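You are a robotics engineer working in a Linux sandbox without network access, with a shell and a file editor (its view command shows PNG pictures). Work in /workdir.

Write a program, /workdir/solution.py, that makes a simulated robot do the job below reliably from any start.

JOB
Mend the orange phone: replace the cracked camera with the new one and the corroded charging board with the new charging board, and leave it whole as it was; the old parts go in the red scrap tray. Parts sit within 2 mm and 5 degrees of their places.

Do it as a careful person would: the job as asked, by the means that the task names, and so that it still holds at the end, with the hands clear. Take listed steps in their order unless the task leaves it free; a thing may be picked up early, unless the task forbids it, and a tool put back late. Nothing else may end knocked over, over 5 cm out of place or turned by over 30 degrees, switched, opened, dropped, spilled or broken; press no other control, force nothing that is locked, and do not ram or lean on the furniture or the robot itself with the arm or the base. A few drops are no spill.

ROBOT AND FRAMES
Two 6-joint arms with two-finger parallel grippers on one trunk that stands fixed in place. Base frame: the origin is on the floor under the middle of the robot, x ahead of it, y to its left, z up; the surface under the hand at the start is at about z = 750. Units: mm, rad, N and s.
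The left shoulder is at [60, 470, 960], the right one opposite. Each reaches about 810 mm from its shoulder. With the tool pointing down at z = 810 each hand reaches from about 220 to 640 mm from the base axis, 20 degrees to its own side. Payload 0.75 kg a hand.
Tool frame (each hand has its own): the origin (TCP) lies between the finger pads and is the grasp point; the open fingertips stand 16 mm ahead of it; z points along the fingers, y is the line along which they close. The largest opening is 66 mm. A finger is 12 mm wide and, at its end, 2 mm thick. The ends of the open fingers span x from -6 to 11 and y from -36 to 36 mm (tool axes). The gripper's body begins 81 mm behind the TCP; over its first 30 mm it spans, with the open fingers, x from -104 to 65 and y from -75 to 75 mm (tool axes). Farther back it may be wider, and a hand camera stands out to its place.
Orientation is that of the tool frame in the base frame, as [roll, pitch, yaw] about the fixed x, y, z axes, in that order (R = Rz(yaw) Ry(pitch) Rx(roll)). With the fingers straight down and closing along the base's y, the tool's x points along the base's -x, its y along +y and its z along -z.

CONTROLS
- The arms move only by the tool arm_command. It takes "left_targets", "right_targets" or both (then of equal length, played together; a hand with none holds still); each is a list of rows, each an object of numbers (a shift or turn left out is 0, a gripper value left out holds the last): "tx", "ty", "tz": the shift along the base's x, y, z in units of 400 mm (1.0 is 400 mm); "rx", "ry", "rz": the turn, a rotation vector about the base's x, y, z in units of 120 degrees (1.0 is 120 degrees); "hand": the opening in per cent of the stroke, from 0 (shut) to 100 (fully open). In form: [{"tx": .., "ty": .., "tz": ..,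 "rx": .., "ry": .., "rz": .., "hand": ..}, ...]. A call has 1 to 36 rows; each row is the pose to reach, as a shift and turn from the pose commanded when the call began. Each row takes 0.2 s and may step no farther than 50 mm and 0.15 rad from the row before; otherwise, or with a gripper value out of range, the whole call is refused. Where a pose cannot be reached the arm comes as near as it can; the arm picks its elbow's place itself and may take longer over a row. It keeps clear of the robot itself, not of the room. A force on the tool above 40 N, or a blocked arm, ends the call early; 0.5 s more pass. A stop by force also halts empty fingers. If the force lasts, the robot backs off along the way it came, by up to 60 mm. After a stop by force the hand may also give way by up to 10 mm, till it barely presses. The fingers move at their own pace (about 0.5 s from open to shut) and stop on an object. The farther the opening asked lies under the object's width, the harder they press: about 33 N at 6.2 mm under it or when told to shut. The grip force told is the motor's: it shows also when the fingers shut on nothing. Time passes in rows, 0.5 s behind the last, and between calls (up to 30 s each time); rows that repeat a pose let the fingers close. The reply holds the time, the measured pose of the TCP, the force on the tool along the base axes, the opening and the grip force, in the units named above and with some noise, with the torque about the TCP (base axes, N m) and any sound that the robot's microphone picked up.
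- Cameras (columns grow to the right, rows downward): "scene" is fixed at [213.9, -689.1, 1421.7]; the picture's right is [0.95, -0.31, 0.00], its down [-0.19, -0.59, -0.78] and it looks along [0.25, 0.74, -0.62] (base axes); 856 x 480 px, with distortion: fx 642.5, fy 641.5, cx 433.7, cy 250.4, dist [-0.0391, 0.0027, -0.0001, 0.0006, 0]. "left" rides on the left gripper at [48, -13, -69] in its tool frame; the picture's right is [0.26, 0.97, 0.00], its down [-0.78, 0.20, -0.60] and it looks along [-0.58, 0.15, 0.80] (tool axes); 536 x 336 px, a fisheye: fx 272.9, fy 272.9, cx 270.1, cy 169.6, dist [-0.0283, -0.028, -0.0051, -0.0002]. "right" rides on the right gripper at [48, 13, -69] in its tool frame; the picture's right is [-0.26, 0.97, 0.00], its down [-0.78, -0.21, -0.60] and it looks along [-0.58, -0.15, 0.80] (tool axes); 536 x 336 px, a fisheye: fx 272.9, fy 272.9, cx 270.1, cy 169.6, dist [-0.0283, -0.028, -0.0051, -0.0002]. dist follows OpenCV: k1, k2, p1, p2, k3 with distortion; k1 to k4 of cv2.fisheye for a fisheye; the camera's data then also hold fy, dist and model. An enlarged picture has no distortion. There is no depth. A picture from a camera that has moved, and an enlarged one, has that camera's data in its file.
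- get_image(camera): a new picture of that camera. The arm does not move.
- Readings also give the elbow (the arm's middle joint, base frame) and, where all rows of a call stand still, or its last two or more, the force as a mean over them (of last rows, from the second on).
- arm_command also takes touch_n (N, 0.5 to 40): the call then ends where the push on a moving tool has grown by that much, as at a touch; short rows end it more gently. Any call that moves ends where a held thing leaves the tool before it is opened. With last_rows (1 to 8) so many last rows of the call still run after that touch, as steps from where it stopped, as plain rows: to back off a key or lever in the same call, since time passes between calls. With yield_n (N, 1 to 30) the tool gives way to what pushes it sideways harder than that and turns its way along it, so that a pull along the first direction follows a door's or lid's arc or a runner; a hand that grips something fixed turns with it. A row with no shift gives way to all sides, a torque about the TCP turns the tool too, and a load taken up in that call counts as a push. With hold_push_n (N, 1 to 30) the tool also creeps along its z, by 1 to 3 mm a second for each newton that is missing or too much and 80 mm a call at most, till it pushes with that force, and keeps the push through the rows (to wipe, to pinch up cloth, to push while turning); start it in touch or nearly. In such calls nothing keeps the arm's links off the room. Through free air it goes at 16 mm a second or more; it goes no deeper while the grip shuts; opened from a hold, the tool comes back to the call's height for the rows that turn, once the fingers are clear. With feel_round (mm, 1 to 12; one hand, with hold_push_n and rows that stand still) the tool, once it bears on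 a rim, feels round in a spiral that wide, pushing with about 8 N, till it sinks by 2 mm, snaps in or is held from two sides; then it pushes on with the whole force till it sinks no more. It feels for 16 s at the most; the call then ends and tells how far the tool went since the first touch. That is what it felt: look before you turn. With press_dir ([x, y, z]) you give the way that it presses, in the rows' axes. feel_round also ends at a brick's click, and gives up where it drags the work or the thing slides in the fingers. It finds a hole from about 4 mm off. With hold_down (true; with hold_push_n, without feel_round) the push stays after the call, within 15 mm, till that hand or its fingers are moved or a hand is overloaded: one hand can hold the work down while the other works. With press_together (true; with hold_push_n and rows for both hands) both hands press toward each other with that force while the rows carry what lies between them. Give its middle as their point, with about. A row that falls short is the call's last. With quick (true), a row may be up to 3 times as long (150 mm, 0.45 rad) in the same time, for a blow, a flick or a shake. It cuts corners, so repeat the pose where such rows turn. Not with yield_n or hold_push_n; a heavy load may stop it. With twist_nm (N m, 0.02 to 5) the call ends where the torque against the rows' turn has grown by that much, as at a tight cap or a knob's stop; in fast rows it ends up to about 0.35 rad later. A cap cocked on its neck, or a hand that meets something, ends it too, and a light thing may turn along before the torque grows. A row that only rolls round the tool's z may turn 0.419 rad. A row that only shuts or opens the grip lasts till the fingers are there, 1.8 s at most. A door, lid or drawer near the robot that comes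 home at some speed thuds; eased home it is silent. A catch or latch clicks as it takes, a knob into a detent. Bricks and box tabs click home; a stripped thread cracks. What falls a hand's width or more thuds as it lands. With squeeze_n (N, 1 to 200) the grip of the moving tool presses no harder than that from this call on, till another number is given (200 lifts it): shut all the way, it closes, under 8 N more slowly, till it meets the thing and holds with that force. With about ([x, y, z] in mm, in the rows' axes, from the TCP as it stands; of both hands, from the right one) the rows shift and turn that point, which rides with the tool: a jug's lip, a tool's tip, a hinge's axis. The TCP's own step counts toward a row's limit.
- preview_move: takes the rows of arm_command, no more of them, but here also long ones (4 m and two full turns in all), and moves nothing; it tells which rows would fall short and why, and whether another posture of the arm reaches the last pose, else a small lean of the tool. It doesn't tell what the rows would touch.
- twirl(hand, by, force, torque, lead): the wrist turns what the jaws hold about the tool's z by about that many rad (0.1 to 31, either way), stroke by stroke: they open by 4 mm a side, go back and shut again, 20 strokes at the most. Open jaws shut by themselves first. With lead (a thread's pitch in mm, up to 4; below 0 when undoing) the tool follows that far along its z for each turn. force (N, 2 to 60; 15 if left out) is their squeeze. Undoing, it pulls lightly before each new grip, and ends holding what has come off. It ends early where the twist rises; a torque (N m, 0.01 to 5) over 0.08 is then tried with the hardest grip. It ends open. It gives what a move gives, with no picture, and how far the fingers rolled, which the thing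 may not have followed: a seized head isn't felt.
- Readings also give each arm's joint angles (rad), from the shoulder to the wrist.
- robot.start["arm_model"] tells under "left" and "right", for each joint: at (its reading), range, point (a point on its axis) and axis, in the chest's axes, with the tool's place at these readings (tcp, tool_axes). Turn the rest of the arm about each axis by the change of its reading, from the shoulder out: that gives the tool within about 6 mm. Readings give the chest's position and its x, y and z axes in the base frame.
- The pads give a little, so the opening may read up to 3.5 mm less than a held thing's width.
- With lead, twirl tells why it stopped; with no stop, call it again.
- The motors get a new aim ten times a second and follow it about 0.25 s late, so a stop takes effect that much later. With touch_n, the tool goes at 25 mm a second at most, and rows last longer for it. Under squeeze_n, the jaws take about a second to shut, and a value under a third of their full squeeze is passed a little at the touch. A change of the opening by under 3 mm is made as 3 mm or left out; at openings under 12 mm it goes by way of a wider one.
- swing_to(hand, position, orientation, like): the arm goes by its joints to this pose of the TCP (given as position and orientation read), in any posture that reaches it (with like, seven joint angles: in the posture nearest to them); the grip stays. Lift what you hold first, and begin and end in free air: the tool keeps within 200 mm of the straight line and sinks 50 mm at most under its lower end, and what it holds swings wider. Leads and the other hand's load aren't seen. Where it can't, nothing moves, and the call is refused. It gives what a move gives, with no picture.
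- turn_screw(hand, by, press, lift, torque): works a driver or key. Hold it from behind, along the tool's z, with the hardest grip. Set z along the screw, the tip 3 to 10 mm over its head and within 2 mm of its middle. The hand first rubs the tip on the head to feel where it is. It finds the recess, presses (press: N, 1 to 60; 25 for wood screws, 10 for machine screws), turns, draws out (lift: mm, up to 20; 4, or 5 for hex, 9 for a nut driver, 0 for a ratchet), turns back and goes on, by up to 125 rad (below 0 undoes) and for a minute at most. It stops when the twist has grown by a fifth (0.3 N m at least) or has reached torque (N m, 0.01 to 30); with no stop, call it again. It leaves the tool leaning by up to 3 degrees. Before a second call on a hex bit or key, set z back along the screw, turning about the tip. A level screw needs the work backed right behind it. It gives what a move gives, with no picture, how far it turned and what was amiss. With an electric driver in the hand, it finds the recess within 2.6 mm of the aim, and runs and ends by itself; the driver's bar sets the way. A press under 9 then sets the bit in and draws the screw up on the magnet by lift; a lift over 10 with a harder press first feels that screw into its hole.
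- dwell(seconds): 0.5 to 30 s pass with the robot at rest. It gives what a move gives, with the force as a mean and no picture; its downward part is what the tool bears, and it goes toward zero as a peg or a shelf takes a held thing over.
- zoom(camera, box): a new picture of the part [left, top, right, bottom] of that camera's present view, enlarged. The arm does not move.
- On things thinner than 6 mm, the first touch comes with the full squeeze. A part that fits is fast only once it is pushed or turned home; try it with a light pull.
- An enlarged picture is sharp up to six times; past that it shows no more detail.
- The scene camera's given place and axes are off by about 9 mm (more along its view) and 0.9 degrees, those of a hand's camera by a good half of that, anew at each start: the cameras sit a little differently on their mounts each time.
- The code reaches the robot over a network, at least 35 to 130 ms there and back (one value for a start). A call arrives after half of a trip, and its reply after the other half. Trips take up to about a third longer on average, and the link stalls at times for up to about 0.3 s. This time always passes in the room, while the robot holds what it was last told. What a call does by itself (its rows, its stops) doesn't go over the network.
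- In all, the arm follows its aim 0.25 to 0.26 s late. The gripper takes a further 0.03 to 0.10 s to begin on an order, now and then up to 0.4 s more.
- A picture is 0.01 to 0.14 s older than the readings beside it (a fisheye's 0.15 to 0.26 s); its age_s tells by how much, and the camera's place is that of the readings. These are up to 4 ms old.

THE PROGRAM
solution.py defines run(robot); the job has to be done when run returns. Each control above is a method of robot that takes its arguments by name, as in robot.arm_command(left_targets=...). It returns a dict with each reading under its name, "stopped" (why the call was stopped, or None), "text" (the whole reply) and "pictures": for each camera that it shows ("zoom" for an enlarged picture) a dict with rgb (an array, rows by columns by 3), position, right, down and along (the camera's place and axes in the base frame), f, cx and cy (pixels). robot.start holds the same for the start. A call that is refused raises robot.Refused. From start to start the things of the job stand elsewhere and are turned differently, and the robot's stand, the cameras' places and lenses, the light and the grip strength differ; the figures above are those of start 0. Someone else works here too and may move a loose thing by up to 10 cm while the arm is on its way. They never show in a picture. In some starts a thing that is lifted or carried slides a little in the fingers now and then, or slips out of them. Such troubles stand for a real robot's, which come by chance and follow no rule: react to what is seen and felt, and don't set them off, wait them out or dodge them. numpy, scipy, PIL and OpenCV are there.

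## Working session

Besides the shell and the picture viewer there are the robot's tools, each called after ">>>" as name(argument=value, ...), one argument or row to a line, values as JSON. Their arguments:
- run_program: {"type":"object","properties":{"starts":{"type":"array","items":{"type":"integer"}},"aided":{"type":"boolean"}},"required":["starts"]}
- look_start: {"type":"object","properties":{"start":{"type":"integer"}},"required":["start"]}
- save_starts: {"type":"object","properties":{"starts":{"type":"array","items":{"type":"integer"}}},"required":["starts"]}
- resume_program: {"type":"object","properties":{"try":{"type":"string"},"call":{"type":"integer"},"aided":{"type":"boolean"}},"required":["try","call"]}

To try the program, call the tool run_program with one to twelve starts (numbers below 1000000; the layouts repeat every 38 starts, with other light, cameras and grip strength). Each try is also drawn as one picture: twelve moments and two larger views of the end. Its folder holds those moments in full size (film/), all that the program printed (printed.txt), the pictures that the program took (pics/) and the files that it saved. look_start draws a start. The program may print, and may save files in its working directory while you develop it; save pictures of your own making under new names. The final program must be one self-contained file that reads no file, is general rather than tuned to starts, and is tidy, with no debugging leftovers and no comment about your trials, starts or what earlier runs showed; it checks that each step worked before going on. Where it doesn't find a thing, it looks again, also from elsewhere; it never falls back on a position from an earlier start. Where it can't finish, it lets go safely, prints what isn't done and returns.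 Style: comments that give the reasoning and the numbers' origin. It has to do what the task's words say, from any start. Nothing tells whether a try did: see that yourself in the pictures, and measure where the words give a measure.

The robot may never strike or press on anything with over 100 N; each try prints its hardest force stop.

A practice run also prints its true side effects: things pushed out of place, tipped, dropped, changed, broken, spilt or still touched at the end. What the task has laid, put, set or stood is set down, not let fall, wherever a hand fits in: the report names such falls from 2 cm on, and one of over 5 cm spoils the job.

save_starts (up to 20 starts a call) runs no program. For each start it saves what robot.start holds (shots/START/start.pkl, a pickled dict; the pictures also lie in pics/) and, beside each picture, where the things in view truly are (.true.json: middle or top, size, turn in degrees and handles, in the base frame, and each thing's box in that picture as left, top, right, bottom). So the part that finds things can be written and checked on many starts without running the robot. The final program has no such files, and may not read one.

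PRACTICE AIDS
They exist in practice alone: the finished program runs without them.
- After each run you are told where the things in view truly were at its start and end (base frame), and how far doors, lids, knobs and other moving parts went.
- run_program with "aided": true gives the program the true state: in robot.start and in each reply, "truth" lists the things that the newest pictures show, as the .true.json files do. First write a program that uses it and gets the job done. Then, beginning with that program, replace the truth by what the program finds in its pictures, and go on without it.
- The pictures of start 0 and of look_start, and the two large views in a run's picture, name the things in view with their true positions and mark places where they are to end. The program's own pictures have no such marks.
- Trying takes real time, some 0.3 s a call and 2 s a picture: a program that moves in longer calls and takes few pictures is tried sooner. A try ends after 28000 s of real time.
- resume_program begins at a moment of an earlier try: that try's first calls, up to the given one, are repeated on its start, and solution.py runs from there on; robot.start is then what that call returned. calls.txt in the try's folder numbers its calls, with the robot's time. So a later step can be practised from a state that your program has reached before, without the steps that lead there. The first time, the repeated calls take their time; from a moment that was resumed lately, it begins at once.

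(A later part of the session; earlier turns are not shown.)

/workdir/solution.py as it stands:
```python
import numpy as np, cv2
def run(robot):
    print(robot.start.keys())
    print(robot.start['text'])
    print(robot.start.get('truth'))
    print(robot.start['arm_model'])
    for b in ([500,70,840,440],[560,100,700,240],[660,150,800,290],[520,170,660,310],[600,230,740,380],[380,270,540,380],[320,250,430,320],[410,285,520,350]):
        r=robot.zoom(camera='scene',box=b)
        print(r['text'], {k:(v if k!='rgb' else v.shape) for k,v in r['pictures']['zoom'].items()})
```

View /tmp/a.png

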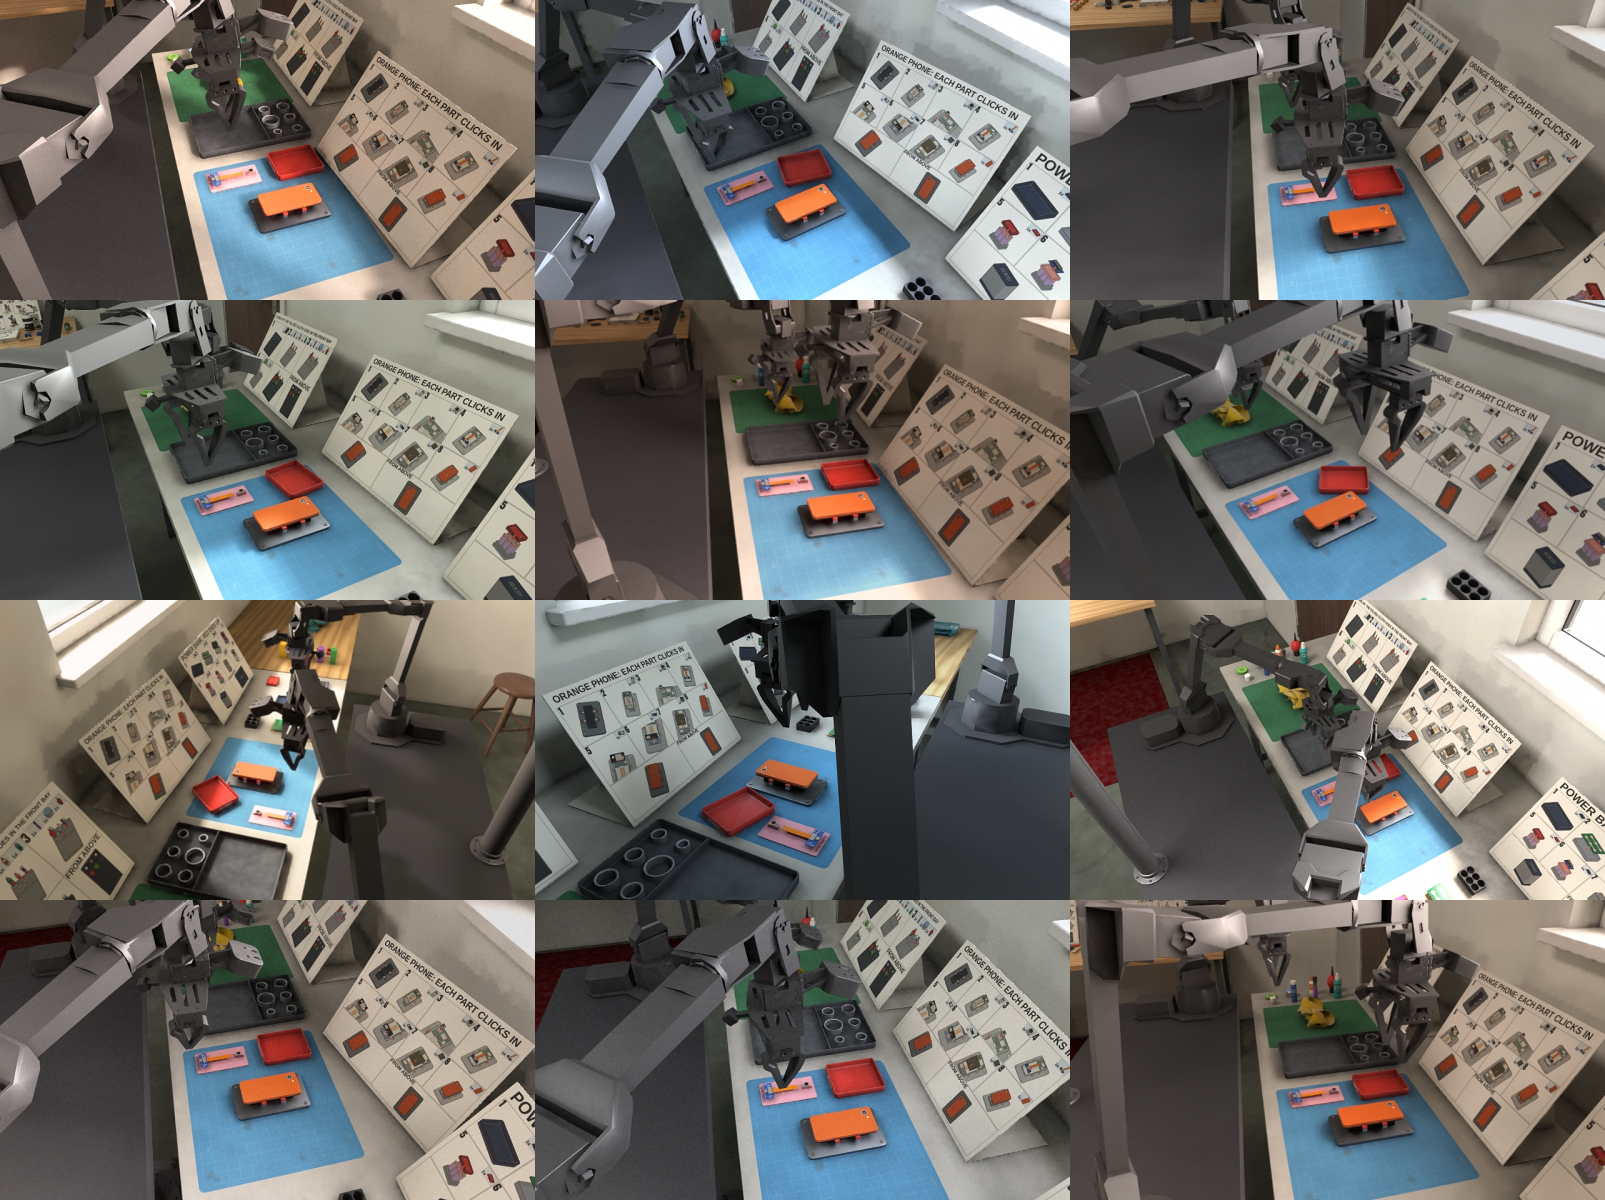

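```bash
cd /workdir; mkdir -p dev; cat > dev/base.py <<'E'
import numpy as np, cv2, time, pickle
from scipy.spatial.transform import Rotation as Rot
np.set_printoptions(precision=2, suppress=True, linewidth=200)
DOWN=np.array([[-1.,0,0],[0,1,0],[0,0,-1]])
def rv(v): return Rot.from_rotvec(np.asarray(v,float)).as_matrix()
def lg(R): return Rot.from_matrix(R).as_rotvec()
def RX(d): return rv([np.radians(d),0,0])
def RY(d): return rv([0,np.radians(d),0])
def RZ(d): return rv([0,0,np.radians(d)])
class Arm:
    def __init__(s,robot,side):
        s.robot=robot; s.side=side; s.take(robot.start); s.cp=s.p.copy(); s.cR=s.R.copy()
    def take(s,r):
        s.r=r
        s.p=np.array(r[s.side+'_position'],float); s.R=Rot.from_euler('xyz',r[s.side+'_orientation']).as_matrix()
        s.F=np.array(r[s.side+'_wrist_force']); s.open=r[s.side+'_opening']
    def go(s,p=None,R=None,hand=None,step=30,rstep=0.12,hold=0,n=1,log=True,**kw):
        p=s.cp if p is None else np.asarray(p,float); R=s.cR if R is None else R
        d=p-s.cp; w=lg(R@s.cR.T)
        n=max(n,int(np.ceil(max(np.linalg.norm(d)/step,np.linalg.norm(w)/rstep))))
        rows=[]
        for i in list(range(1,n+1))+[n]*hold:
            a=d*i/n/400; b=w*i/n/np.radians(120)
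            row=dict(tx=a[0],ty=a[1],tz=a[2],rx=b[0],ry=b[1],rz=b[2])
            row={k:float(v) for k,v in row.items()}
            if hand is not None: row['hand']=float(hand)
            rows.append(row)
        r=s.robot.arm_command(**{s.side+'_targets':rows},**kw)
        s.cp=p.copy(); s.cR=R.copy(); s.take(r)
        if log: print('go',s.side,'cmd',p,'err',s.p-p,'rerr',np.degrees(lg(s.R@R.T)),'F',s.F,'open',s.open,r[s.side+'_finger_force'],'t',r['clock'],r['stopped'],list(r.get('pictures',{})))
        return r
E
cat dev/base.py > solution.py; cat >> solution.py <<'E'
def run(robot):
    L=Arm(robot,'left'); A=Arm(robot,'right')
    r=L.go([300,300,1050]); print(r['text']); print(r.keys())
    A.go([480,-112,1000],RY(-10)@DOWN)
    A.go([540,-112,1000],RY(-25)@DOWN,hold=2)
    r=robot.get_image(camera='right'); print(r['text'],r.keys())
    for b in ([150,100,400,336],[170,60,290,140],[250,60,370,140],[170,130,290,210],[250,130,370,210],[170,200,290,280],[250,200,370,280]):
        r=robot.zoom(camera='right',box=b); print(r['text'],{k:(v if k!='rgb' else v.shape) for k,v in r['pictures']['zoom'].items()})
    A.go([450,-94,900],DOWN,hold=2)
    r=robot.get_image(camera='right')
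    A.go([450,-94,840],DOWN,hold=2)
    r=robot.get_image(camera='right')
    r=robot.zoom(camera='right',box=[0,0,536,336]); print(r['text'],{k:(v if k!='rgb' else v.shape) for k,v in r['pictures']['zoom'].items()})
    r=robot.get_image(camera='scene')
    for h in (100,60,30,15,0):
        A.go(hand=h,hold=3)
        r=robot.get_image(camera='right')
    r=robot.zoom(camera='right',box=[200,80,340,200])
    r=robot.zoom(camera='scene',box=[380,200,540,380])
    print(r.get('truth'))
E
```

```text
(no output)
```

>>> run_program(
  starts=[0],
  aided=true,
)

```text
start 0: the program ran to its end; ended at 18 s after 29 calls; force stops 0; side effects: none; picture: runs/003_start0/film.png
truly, at the start (base frame, mm): phone chassis middle [450.0, -94.0, 782.0], turned -90.0 degrees; new camera middle [401.0, 51.0, 764.0], turned -90.0 degrees; new charging board middle [339.0, 51.0, 763.0], turned -90.0 degrees; phone back middle [450.0, -94.0, 786.0], turned -90.0 degrees; red scrap tray top [520.0, 51.0, 754.0], turned -90.0 degrees; scrap tray middle [520.0, 51.0, 760.0], turned -90.0 degrees; cleaning caddy middle [450.0, 247.0, 761.0], turned -90.0 degrees; battery cell middle [325.0, -355.0, 763.0], turned -90.0 degrees; battery cell middle [325.0, -389.0, 763.0], turned -90.0 degrees; battery cell middle [325.0, -423.0, 763.0], turned -90.0 degrees; leaflet middle [707.0, -112.0, 883.0], turned -86.0 degrees; contact plate middle [440.0, -400.0, 762.0], turned -90.0 degrees; battery cell middle [325.0, -457.0, 763.0], turned -90.0 degrees
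truly, at the end (base frame, mm): phone chassis middle [450.0, -94.0, 782.0], turned -90.0 degrees; new camera middle [401.0, 51.0, 764.0], turned -90.0 degrees; new charging board middle [339.0, 51.0, 763.0], turned -90.0 degrees; mainboard cover middle [496.0, -94.0, 786.0], turned -90.0 degrees; phone back middle [450.0, -94.0, 786.0], turned -90.0 degrees; cracked camera middle [501.0, -77.0, 786.0], turned -90.0 degrees; red scrap tray top [520.0, 51.0, 754.0], turned -90.0 degrees; scrap tray middle [520.0, 51.0, 760.0], turned -90.0 degrees; leaflet middle [707.0, -112.0, 883.0], turned -86.0 degrees; battery cell middle [325.0, -355.0, 763.0], turned -90.0 degrees; contact plate middle [440.0, -400.0, 762.0], turned -90.0 degrees; cell spacer middle [545.0, -400.0, 760.0], turned -90.0 degrees; cleaning caddy middle [450.0, 247.0, 761.0], turned -90.0 degrees; polishing cloth middle [437.0, 539.0, 769.0], its own corners [[398.0, 539.0, 751.0], [456.0, 463.0, 751.0], [380.0, 564.0, 776.0], [455.0, 659.0, 751.0]], 23% lying open
 13.2 None []
go right cmd [450. -94. 840.] err [-1.5 -4.  -0.4] rerr [ 0.09 -0.17 -0.32] F [ 0.3 -0.3  2. ] open 20.1 0.1 t 14.8 None []
go right cmd [450. -94. 840.] err [-1.7 -4.  -0.6] rerr [ 0.09 -0.17 -0.32] F [0.4 0.8 2.2] open 9.9 0.1 t 16.4 None []
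go right cmd [450. -94. 840.] err [-1.8 -4.1 -1.1] rerr [ 0.02 -0.11 -0.32] F [ 0.1 -0.3  0.4] open 0.0 25.7 t 18.0 None []
[{'name': 'phone chassis', 'centre': [450.0, -94.0, 782.0], 'size': [64.0, 134.0, 5.0], 'yaw': -90.0, 'tilt': 0, 'foot_top_z': [780.0, 785.0]}, {'name': 'new camera', 'centre': [401.0, 51.0, 764.0], 'size': [12.0, 12.0, 5.0], 'yaw': -90.0, 'tilt': 0, 'foot_top_z': [761.0, 766.0]}, {'name': 'new charging board', 'centre': [339.0, 51.0, 763.0], 'size': [48.0, 80.0, 4.0], 'yaw': -90.0, 'tilt': 0, 'foot_top_z': [761.0, 765.0]}, {'name': 'mainboard cover', 'centre': [496.0, -94.0, 786.0], 'size': [58.0, 36.0, 5.0], 'yaw': -90.0, 'tilt': 0, 'foot_top_z': [783.0, 788.0]}, {'name': 'phone back', 'centre': [450.0, -94.0, 786.0], 'size': [64.0, 134.0, 6.0], 'yaw': -90.0, 'tilt': 0, 'foot_top_z': [783.0, 790.0]}, {'name': 'cracked camera', 'centre': [501.0, -77.0, 786.0], 'size': [12.0, 12.0, 5.0], 'yaw': -90.0, 'tilt': 0, 'foot_top_z': [783.0, 789.0]}, {'name': 'red scrap tray', 'top': [520.0, 51.0, 754.0], 'size': [92.0, 116.0], 'yaw': -90.0}, {'name': 'scrap tray', 'centre': [520.0, 51.0, 760.0], 'size': [100.0, 124.0, 20.0], 'yaw': -90.0, 'tilt': 0, 'foot_top_z': [750.0, 770.0]}, {'name': 'leaflet', 'centre': [707.0, -112.0, 883.0], 'size': [420.0, 193.0, 265.0], 'yaw': -86.0, 'tilt': 0, 'foot_top_z': [750.0, 1015.0]}, {'name': 'battery cell', 'centre': [325.0, -355.0, 763.0], 'size': [18.0, 18.0, 65.0], 'yaw': -90.0, 'tilt': 90, 'foot_top_z': [754.0, 773.0]}, {'name': 'contact plate', 'centre': [440.0, -400.0, 762.0], 'size': [69.0, 47.0, 2.0], 'yaw': -90.0, 'tilt': 0, 'foot_top_z': [761.0, 763.0]}, {'name': 'cell spacer', 'centre': [545.0, -400.0, 760.0], 'size': [69.0, 47.0, 20.0], 'yaw': -90.0, 'tilt': 0, 'foot_top_z': [750.0, 770.0]}, {'name': 'cleaning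 caddy', 'centre': [450.0, 247.0, 761.0], 'size': [196.0, 322.0, 22.0], 'yaw': -90.0, 'tilt': 0, 'foot_top_z': [750.0, 772.0]}, {'name': 'polishing cloth', 'centre': [437.0, 539.0, 769.0], 'corners': [[416.0, 676.0, 757.0], [414.0, 454.0, 778.0], [483.0, 453.0, 760.0], [488.0, 644.0, 765.0]], 'top_z': 809.0, 'own_corners': [[398.0, 539.0, 751.0], [456.0, 463.0, 751.0], [380.0, 564.0, 776.0], [455.0, 659.0, 751.0]], 'lies_open': 0.23}]
```

```bash
cd /workdir; cut -c1-420 runs/003_start0/printed.txt | head -60; ls runs/003_start0/pics | grep png; cat runs/003_start0/calls.txt
```

```text
go left cmd [ 300.  300. 1050.] err [ 4.5 -4.2  4.9] rerr [-0.63 -0.11  0.12] F [ 5.8 -5.4  3. ] open 66.0 0.1 t 2.4 None []
clock: 2.4
left_position: [304.5, 295.8, 1054.9]
left_orientation: [3.133, -0.012, 3.138]
left_wrist_force: [5.8, -5.4, 3.0]
left_ft_torque: [-0.13, -0.01, 0.12]
left_opening: 66.0
left_finger_force: 0.1
left_joint angles: [0.62, -0.183, 0.0, 1.792, 0.0, 1.55, 0.616]
left_elbow: [63.0, 468.0, 1266.1]
right_position: [302.4, -183.2, 1098.7]
right_orientation: [-3.126, -0.016, -3.136]
right_wrist_force: [-0.7, -0.7, -1.4]
right_ft_torque: [0.07, -0.04, 0.02]
right_opening: 66.0
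right_finger_force: 0.0
right_joint angles: [0.867, 0.08, 0.0, 1.342, 0.002, 1.742, 0.862]
right_elbow: [114.0, -406.0, 1254.0]
left joints allow a turn about the tool's z of: [3.665, -2.443]
chest position: [-0.0, 0.1, 960.1]
chest axes: [[1.0, 0.0, 0.0], [0.0, 1.0, 0.0], [0.0, 0.0, 1.0]]
dict_keys(['stopped', 'text', 'clock', 'left_position', 'left_orientation', 'left_wrist_force', 'left_ft_torque', 'left_opening', 'left_finger_force', 'left_joint angles', 'left_elbow', 'right_position', 'right_orientation', 'right_wrist_force', 'right_ft_torque', 'right_opening', 'right_finger_force', 'right_joint angles', 'right_elbow', "left joints allow a turn about the tool's z of", 'chest position', 'chest axes
go right cmd [ 480. -112. 1000.] err [-4.4 -0.3 -3.3] rerr [ 0.09  0.72 -0.19] F [-12.3  -8.4  -5.1] open 66.0 0.1 t 4.5 None []
go right cmd [ 540. -112. 1000.] err [-4.2  1.5 -3.1] rerr [0.18 0.59 0.69] F [-6.6 -4.2 -0.5] open 66.0 0.0 t 6.1 None []
taken dict_keys(['stopped', 'text', 'taken', 'truth', 'pictures'])
1.63 times; it has an f, cx and cy of its own {'position': array([ 464.1,  -99.1, 1041.1]), 'right': array([0.22, 0.97, 0.11]), 'down': array([ 0.46, -0.2 ,  0.86]), 'along': array([ 0.86, -0.14, -0.49]), 'f': 445.7, 'cx': 254.6, 'cy': 151.7, 'age_s': 0.198, 'rgb': (536, 536, 3)}
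4.00 times; it has an f, cx and cy of its own {'position': array([ 464.1,  -99.1, 1041.1]), 'right': array([0.22, 0.97, 0.11]), 'down': array([ 0.46, -0.2 ,  0.86]), 'along': array([ 0.86, -0.14, -0.49]), 'f': 1091.0, 'cx': 450.9, 'cy': 574.3, 'age_s': 0.191, 'rgb': (536, 536, 3)}
4.00 times; it has an f, cx and cy of its own {'position': array([ 464.2,  -99.1, 1041.1]), 'right': array([0.22, 0.97, 0.11]), 'down': array([ 0.46, -0.2 ,  0.86]), 'along': array([ 0.86, -0.14, -0.49]), 'f': 1091.0, 'cx': 85.3, 'cy': 574.3, 'age_s': 0.205, 'rgb': (536, 536, 3)}
4.24 times; it has an f, cx and cy of its own {'position': array([ 464.2,  -99.1, 1041.1]), 'right': array([0.22, 0.97, 0.11]), 'down': array([ 0.46, -0.2 ,  0.86]), 'along': array([ 0.86, -0.14, -0.49]), 'f': 1156.6, 'cx': 450.6, 'cy': 266.0, 'age_s': 0.198, 'rgb': (536, 536, 3)}
4.24 times; it has an f, cx and cy of its own {'position': array([ 464.2,  -99.1, 1041.1]), 'right': array([0.22, 0.97, 0.11]), 'down': array([ 0.46, -0.2 ,  0.86]), 'along': array([ 0.86, -0.14, -0.49]), 'f': 1157.9, 'cx': 85.8, 'cy': 266.0, 'age_s': 0.191, 'rgb': (536, 536, 3)}
3.99 times; it has an f, cx and cy of its own {'position': array([ 464.2,  -99.1, 1041.1]), 'right': array([0.22, 0.97, 0.11]), 'down': array([ 0.46, -0.2 ,  0.86]), 'along': array([ 0.86, -0.14, -0.49]), 'f': 1089.9, 'cx': 451.0, 'cy': -42.3, 'age_s': 0.194, 'rgb': (536, 536, 3)}
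4.00 times; it has an f, cx and cy of its own {'position': array([ 464.2,  -99.1, 1041.1]), 'right': array([0.22, 0.97, 0.11]), 'down': array([ 0.46, -0.2 ,  0.86]), 'along': array([ 0.86, -0.14, -0.49]), 'f': 1091.0, 'cx': 85.3, 'cy': -42.6, 'age_s': 0.221, 'rgb': (536, 536, 3)}
go right cmd [450. -94. 900.] err [ 2.7 -3.7  3.4] rerr [ 0.49 -0.63 -0.49] F [ 0.8 -0.1  2. ] open 66.0 0.1 t 8.6 None []
go right cmd [450. -94. 840.] err [ 0.2 -3.7  2.3] rerr [ 0.49 -0.52 -0.32] F [1.3 1.  2.1] open 66.0 0.1 t 10.0 None []
0.46 times; it has an f, cx and cy of its own {'position': array([402.2, -85.4, 912.1]), 'right': array([0.26, 0.97, 0.01]), 'down': array([ 0.77, -0.21,  0.6 ]), 'along': array([ 0.58, -0.15, -0.8 ]), 'f': 125.0, 'cx': 267.8, 'cy': 267.8, 'age_s': 0.209, 'rgb': (536, 536, 3)}
go right cmd [450. -94. 840.] err [ 0.  -3.7  1.9] rerr [ 0.38 -0.52 -0.32] F [1.  0.6 3.5] open 66.0 0.1 t 11.5 None []
go right cmd [450. -94. 840.] err [-1.4 -4.  -0.2] rerr [ 0.09 -0.17 -0.32] F [-5.5 -4.9  0.8] open 39.9 0.0 t 13.2 None []
go right cmd [450. -94. 840.] err [-1.5 -4.  -0.4] rerr [ 0.09 -0.17 -0.32] F [ 0.3 -0.3  2. ] open 20.1 0.1 t 14.8 None []
go right cmd [450. -94. 840.] err [-1.7 -4.  -0.6] rerr [ 0.09 -0.17 -0.32] F [0.4 0.8 2.2] open 9.9 0.1 t 16.4 None []
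go right cmd [450. -94. 840.] err [-1.8 -4.1 -1.1] rerr [ 0.02 -0.11 -0.32] F [ 0.1 -0.3  0.4] open 0.0 25.7 t 18.0 None []
[{'name': 'phone chassis', 'centre': [450.0, -94.0, 782.0], 'size': [64.0, 134.0, 5.0], 'yaw': -90.0, 'tilt': 0, 'foot_top_z': [780.0, 785.0]}, {'name': 'new camera', 'centre': [401.0, 51.0, 764.0], 'size': [12.0, 12.0, 5.0], 'yaw': -90.0, 'tilt': 0, 'foot_top_z': [761.0, 766.0]}, {'name': 'new charging board', 'centre': [339.0, 51.0, 763.0], 'size': [48.0, 80.0, 4.0], 'yaw': -90.0, 'tilt': 0, 'foot_top_z': [761.0, 7
000_left.png
000_right.png
000_scene.png
005_right.png
006_zoom.png
007_zoom.png
008_zoom.png
009_zoom.png
010_zoom.png
011_zoom.png
012_zoom.png
014_right.png
016_right.png
017_zoom.png
018_scene.png
020_right.png
022_right.png
024_right.png
027_right.png
029_right.png
030_zoom.png
031_zoom.png
1 2.4 s arm_command
2 4.5 s arm_command
3 6.1 s arm_command
4 6.1 s get_image
5 6.2 s zoom
6 6.3 s zoom
7 6.4 s zoom
8 6.4 s zoom
9 6.5 s zoom
10 6.5 s zoom
11 6.6 s zoom
12 8.6 s arm_command
13 8.6 s get_image
14 10.0 s arm_command
15 10.1 s get_image
16 10.1 s zoom
17 10.2 s get_image
18 11.5 s arm_command
19 11.6 s get_image
20 13.2 s arm_command
21 13.2 s get_image
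22 14.8 s arm_command
23 14.8 s get_image
24 16.4 s arm_command
25 16.4 s get_image
26 18.0 s arm_command
27 18.1 s get_image
28 18.1 s zoom
29 18.3 s zoom
```

```bash
cd /workdir; cat > dev/mont.py <<'E'
import sys,cv2,numpy as np
# mont.py out cols scale files...
out,cols,sc=sys.argv[1],int(sys.argv[2]),float(sys.argv[3])
ims=[]
for f in sys.argv[4:]:
    im=cv2.imread(f); im=cv2.resize(im,None,fx=sc,fy=sc,interpolation=cv2.INTER_AREA if sc<1 else cv2.INTER_CUBIC)
    cv2.putText(im,f.split('/')[-1][:-4],(3,12),0,0.4,(0,255,255),1); ims.append(im)
h=max(i.shape[0] for i in ims); w=max(i.shape[1] for i in ims)
ims=[cv2.copyMakeBorder(i,0,h-i.shape[0],0,w-i.shape[1],0) for i in ims]
while len(ims)%cols: ims.append(np.zeros_like(ims[0]))
cv2.imwrite(out,np.vstack([np.hstack(ims[i:i+cols]) for i in range(0,len(ims),cols)]))
E
P=runs/003_start0/pics; python3 dev/mont.py /tmp/a.png 3 1 $P/014_right.png $P/016_right.png $P/022_right.png $P/024_right.png $P/027_right.png $P/029_right.png; python3 dev/mont.py /tmp/b.png 3 1 $P/009_zoom.png $P/010_zoom.png $P/011_zoom.png $P/012_zoom.png $P/017_zoom.png $P/030_zoom.png; cat $P/030_zoom.json $P/029_right.json
```

```text
{"position": [400.9, -85.4, 909.0], "right": [0.2601, 0.9656, 0.0014], "down": [0.773, -0.2091, 0.599], "along": [0.5787, -0.1547, -0.8008], "f": 977.2, "cx": 268.3, "cy": 383.2, "age_s": 0.213}{"position": [400.9, -85.4, 909.0], "right": [0.2601, 0.9656, 0.0014], "down": [0.773, -0.2091, 0.599], "along": [0.5787, -0.1547, -0.8008], "f": 272.9, "cx": 270.1, "cy": 169.6, "fy": 272.9, "dist": [-0.0283, -0.028, -0.0051, -0.0002], "model": "fisheye", "age_s": 0.22}
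```

View /tmp/a.png

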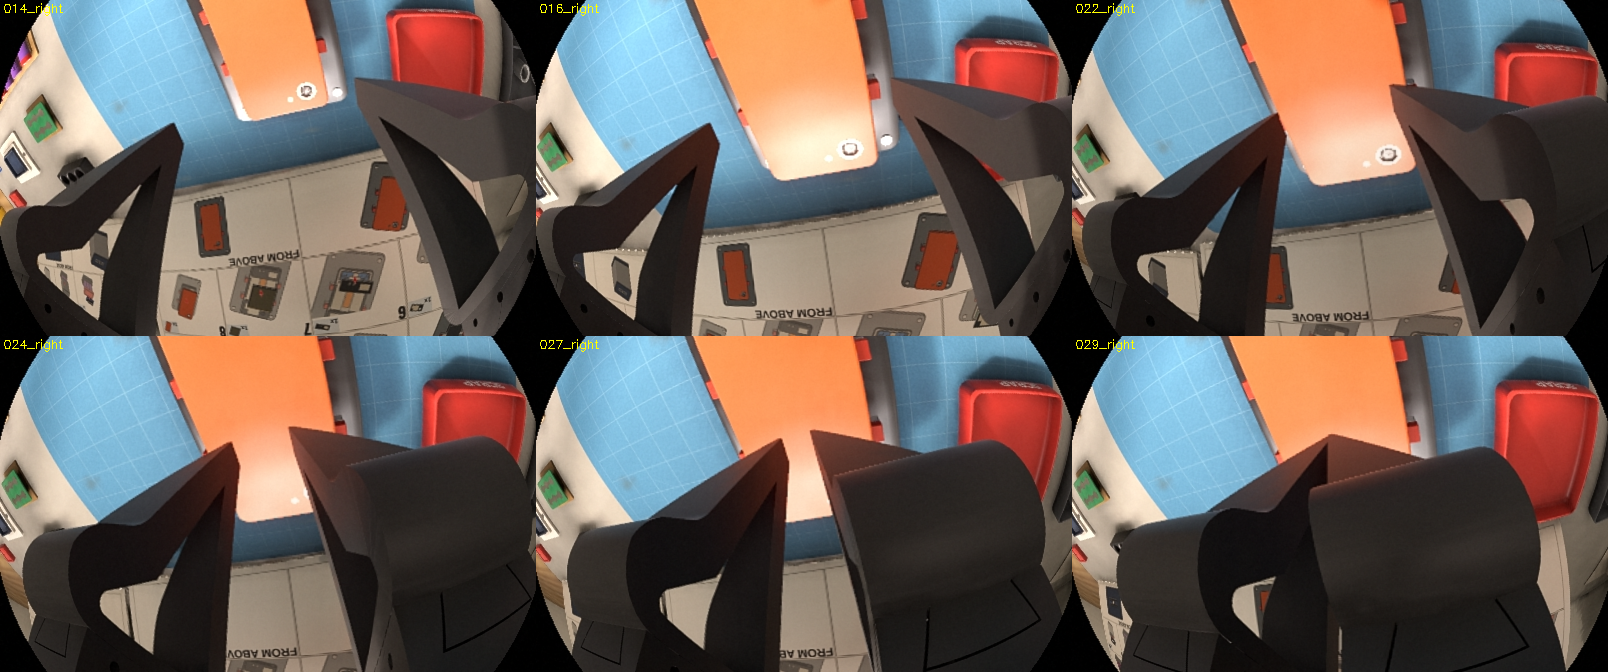

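View /tmp/b.png

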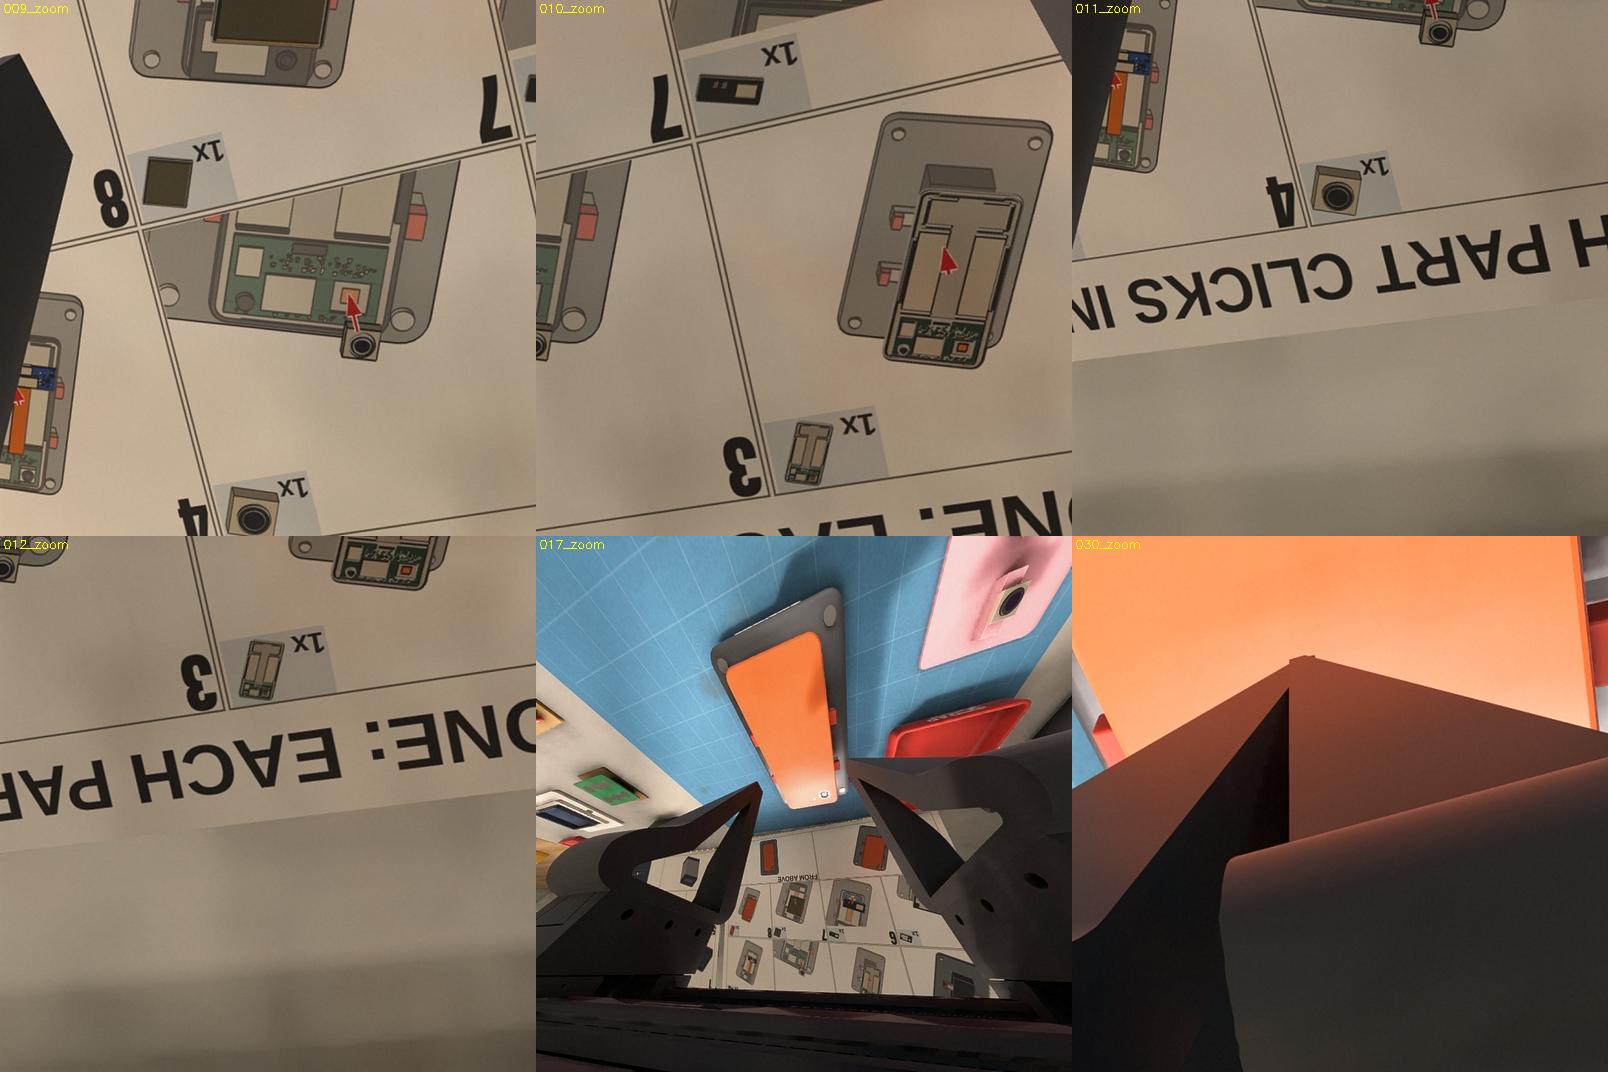

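View /workdir/runs/003_start0/pics/031_zoom.png

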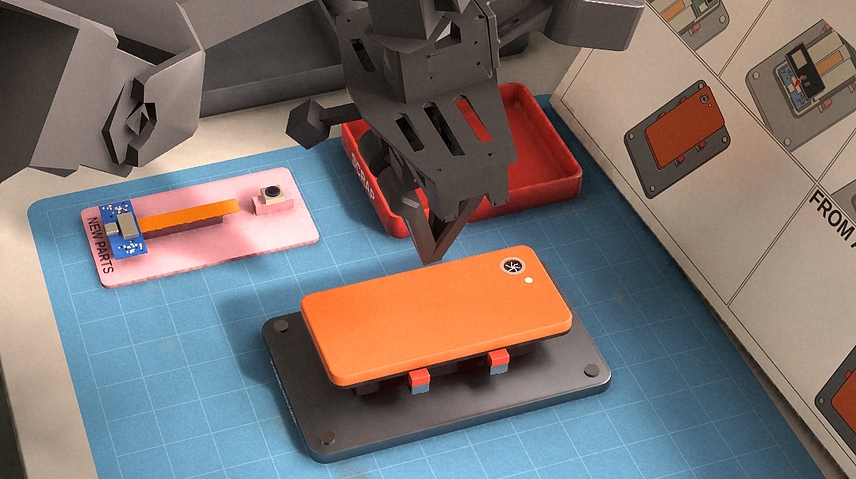

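```bash
cd /workdir; cat > /tmp/m.py <<'E'
import json,glob,pickle,numpy as np,cv2
from scipy.spatial.transform import Rotation as Rot
np.set_printoptions(precision=3,suppress=True,linewidth=200)
ims=[]
for s in range(20):
    d=pickle.load(open(f'shots/{s}/start.pkl','rb'))
    p=d['pictures']['right']; R=Rot.from_euler('xyz',d['right_orientation']).as_matrix()
    print(s,R.T@(p['position']-np.array(d['right_position'])),R.T@p['right'],R.T@p['along'],p['f'],p['cx'],p['cy'],p.get('dist'))
    ims.append(cv2.resize(p['rgb'][30:180,120:420,::-1],None,fx=1.3,fy=1.3))
cv2.imwrite('/tmp/a.png',np.vstack([np.hstack(ims[i*4:i*4+4]) for i in range(5)]))
E
python3 /tmp/m.py
```

```text
0 [ 47.451  12.565 -70.254] [-0.257  0.967 -0.001] [-0.578 -0.153  0.802] 272.9 270.1 169.6 [-0.028 -0.028 -0.005 -0.   ]
1 [ 47.328  12.963 -70.541] [-0.255  0.967  0.   ] [-0.576 -0.152  0.803] 272.9 270.1 169.6 [-0.028 -0.028 -0.005 -0.   ]
2 [ 47.742  13.079 -70.709] [-0.257  0.967 -0.001] [-0.579 -0.153  0.801] 272.9 270.1 169.6 [-0.028 -0.028 -0.005 -0.   ]
3 [ 47.265  12.544 -70.449] [-0.258  0.966 -0.002] [-0.577 -0.152  0.802] 272.9 270.1 169.6 [-0.028 -0.028 -0.005 -0.   ]
4 [ 48.052  13.37  -70.464] [-0.256  0.967  0.001] [-0.578 -0.154  0.802] 272.9 270.1 169.6 [-0.028 -0.028 -0.005 -0.   ]
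5 [ 47.343  12.073 -70.657] [-0.256  0.967 -0.   ] [-0.578 -0.153  0.802] 272.9 270.1 169.6 [-0.028 -0.028 -0.005 -0.   ]
6 [ 47.836  11.56  -70.752] [-0.255  0.967 -0.   ] [-0.578 -0.152  0.802] 272.9 270.1 169.6 [-0.028 -0.028 -0.005 -0.   ]
7 [ 47.959  11.806 -70.409] [-0.257  0.966 -0.   ] [-0.578 -0.154  0.802] 272.9 270.1 169.6 [-0.028 -0.028 -0.005 -0.   ]
8 [ 47.285  13.112 -70.751] [-0.256  0.967 -0.001] [-0.577 -0.152  0.802] 272.9 270.1 169.6 [-0.028 -0.028 -0.005 -0.   ]
9 [ 48.322  13.038 -70.213] [-0.256  0.967  0.   ] [-0.578 -0.153  0.802] 272.9 270.1 169.6 [-0.028 -0.028 -0.005 -0.   ]
10 [ 48.137  13.273 -70.449] [-0.258  0.966 -0.001] [-0.578 -0.154  0.802] 272.9 270.1 169.6 [-0.028 -0.028 -0.005 -0.   ]
11 [ 47.526  11.963 -70.261] [-0.258  0.966 -0.001] [-0.577 -0.153  0.802] 272.9 270.1 169.6 [-0.028 -0.028 -0.005 -0.   ]
12 [ 47.745  11.88  -70.594] [-0.256  0.967  0.   ] [-0.576 -0.153  0.803] 272.9 270.1 169.6 [-0.028 -0.028 -0.005 -0.   ]
13 [ 48.255  12.106 -70.271] [-0.253  0.967  0.002] [-0.576 -0.152  0.803] 272.9 270.1 169.6 [-0.028 -0.028 -0.005 -0.   ]
14 [ 47.589  13.303 -71.035] [-0.254  0.967  0.002] [-0.577 -0.153  0.803] 272.9 270.1 169.6 [-0.028 -0.028 -0.005 -0.   ]
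15 [ 48.845  12.369 -70.825] [-0.258  0.966  0.   ] [-0.578 -0.155  0.801] 272.9 270.1 169.6 [-0.028 -0.028 -0.005 -0.   ]
16 [ 47.743  13.488 -70.806] [-0.256  0.966 -0.   ] [-0.577 -0.153  0.803] 272.9 270.1 169.6 [-0.028 -0.028 -0.005 -0.   ]
17 [ 47.684  13.286 -69.98 ] [-0.256  0.967 -0.   ] [-0.577 -0.153  0.803] 272.9 270.1 169.6 [-0.028 -0.028 -0.005 -0.   ]
18 [ 47.142  12.736 -70.64 ] [-0.258  0.966 -0.   ] [-0.577 -0.154  0.802] 272.9 270.1 169.6 [-0.028 -0.028 -0.005 -0.   ]
19 [ 48.26   11.88  -70.645] [-0.255  0.967 -0.   ] [-0.576 -0.152  0.803] 272.9 270.1 169.6 [-0.028 -0.028 -0.005 -0.   ]
```

View /tmp/a.png

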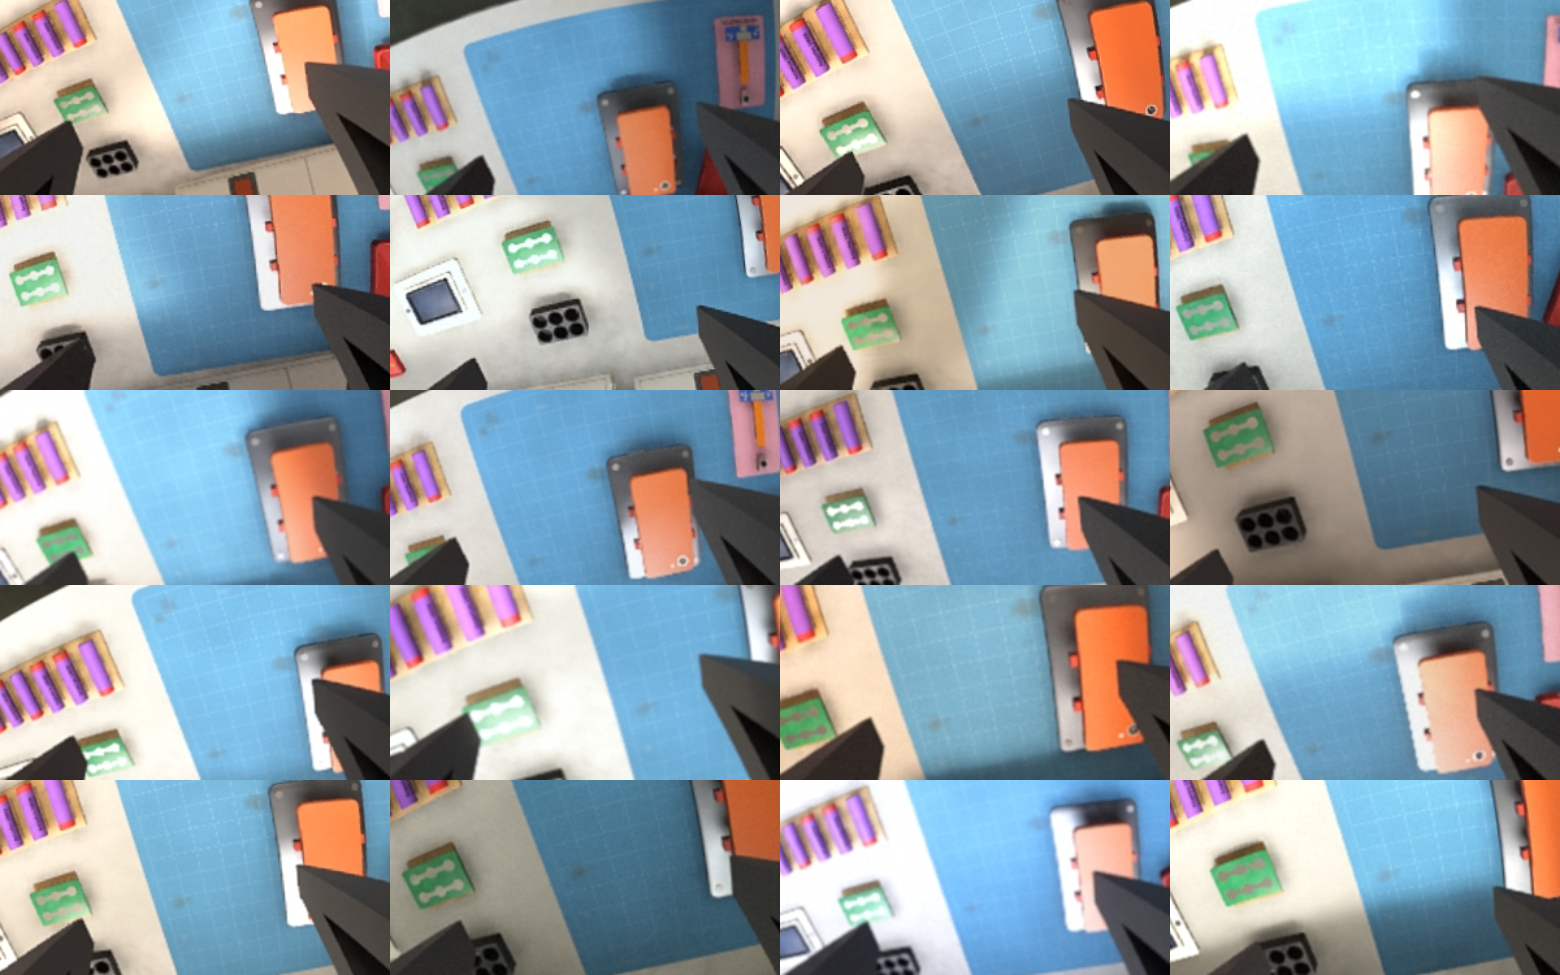

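```bash
cd /workdir; cat >> dev/base.py <<'E'
LOG=[]
class Rec:
    """records every call and its reply (without the pixels)"""
    def __init__(s,robot): s._r=robot; s.start=robot.start; s.Refused=robot.Refused; LOG.append(('start',{},strip(robot.start)))
    def __getattr__(s,n):
        f=getattr(s._r,n)
        def g(**kw):
            r=f(**kw); LOG.append((n,kw,strip(r))); return r
        return g
def strip(r):
    return {k:v for k,v in r.items()}
def dump():
    pickle.dump(LOG,open('log.pkl','wb'))
E
cat dev/base.py > solution.py; cat >> solution.py <<'E'
def run(robot):
    t0=time.time()
    robot=Rec(robot)
    L=Arm(robot,'left'); A=Arm(robot,'right')
    L.go([300,300,1050])
    def z(b,tag):
        r=robot.zoom(camera='right',box=b); LOG.append(('tag',tag,dict(A.r,cp=A.cp,cR=A.cR)))
    W=[70,20,470,280]; M=[150,20,390,200]
    A.go([420,-200,850],DOWN,hold=4)
    for h in (100,60,30,0):
        A.go(hand=h,hold=4)
        z(W,'finger'); z(M,'fingerM')
    A.go(hand=100,hold=3)
    for a in (-60,-30,30,60):
        A.go(R=RZ(a)@DOWN,hold=4); z(W,'roll')
    for p,R in (([450,-94,860],DOWN),([410,-94,840],DOWN),([490,-94,840],DOWN),([450,-130,840],RZ(70)@DOWN),([450,-70,840],RZ(-70)@DOWN),([450,-94,900],RY(25)@DOWN),([400,-94,850],RY(-20)@DOWN),
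        ([340,40,830],RX(10)@DOWN),([400,40,830],RX(15)@DOWN),([320,40,820],RX(10)@RZ(70)@DOWN),([390,40,820],RX(15)@RZ(70)@DOWN),([470,30,860],RX(20)@RY(-15)@DOWN)):
        A.go(p,R,hold=4); z(W,'view'); z(M,'viewM')
    for b in ([-50,-50,400,300],[0,0,536,10],[200,0,340,10]):
        try:
            r=robot.zoom(camera='right',box=b); print(b,{k:(v if k!='rgb' else v.shape) for k,v in r['pictures']['zoom'].items()})
        except robot.Refused as e: print('refused',b,e)
    dump(); print('time',time.time()-t0)
E
```

```text
(no output)
```

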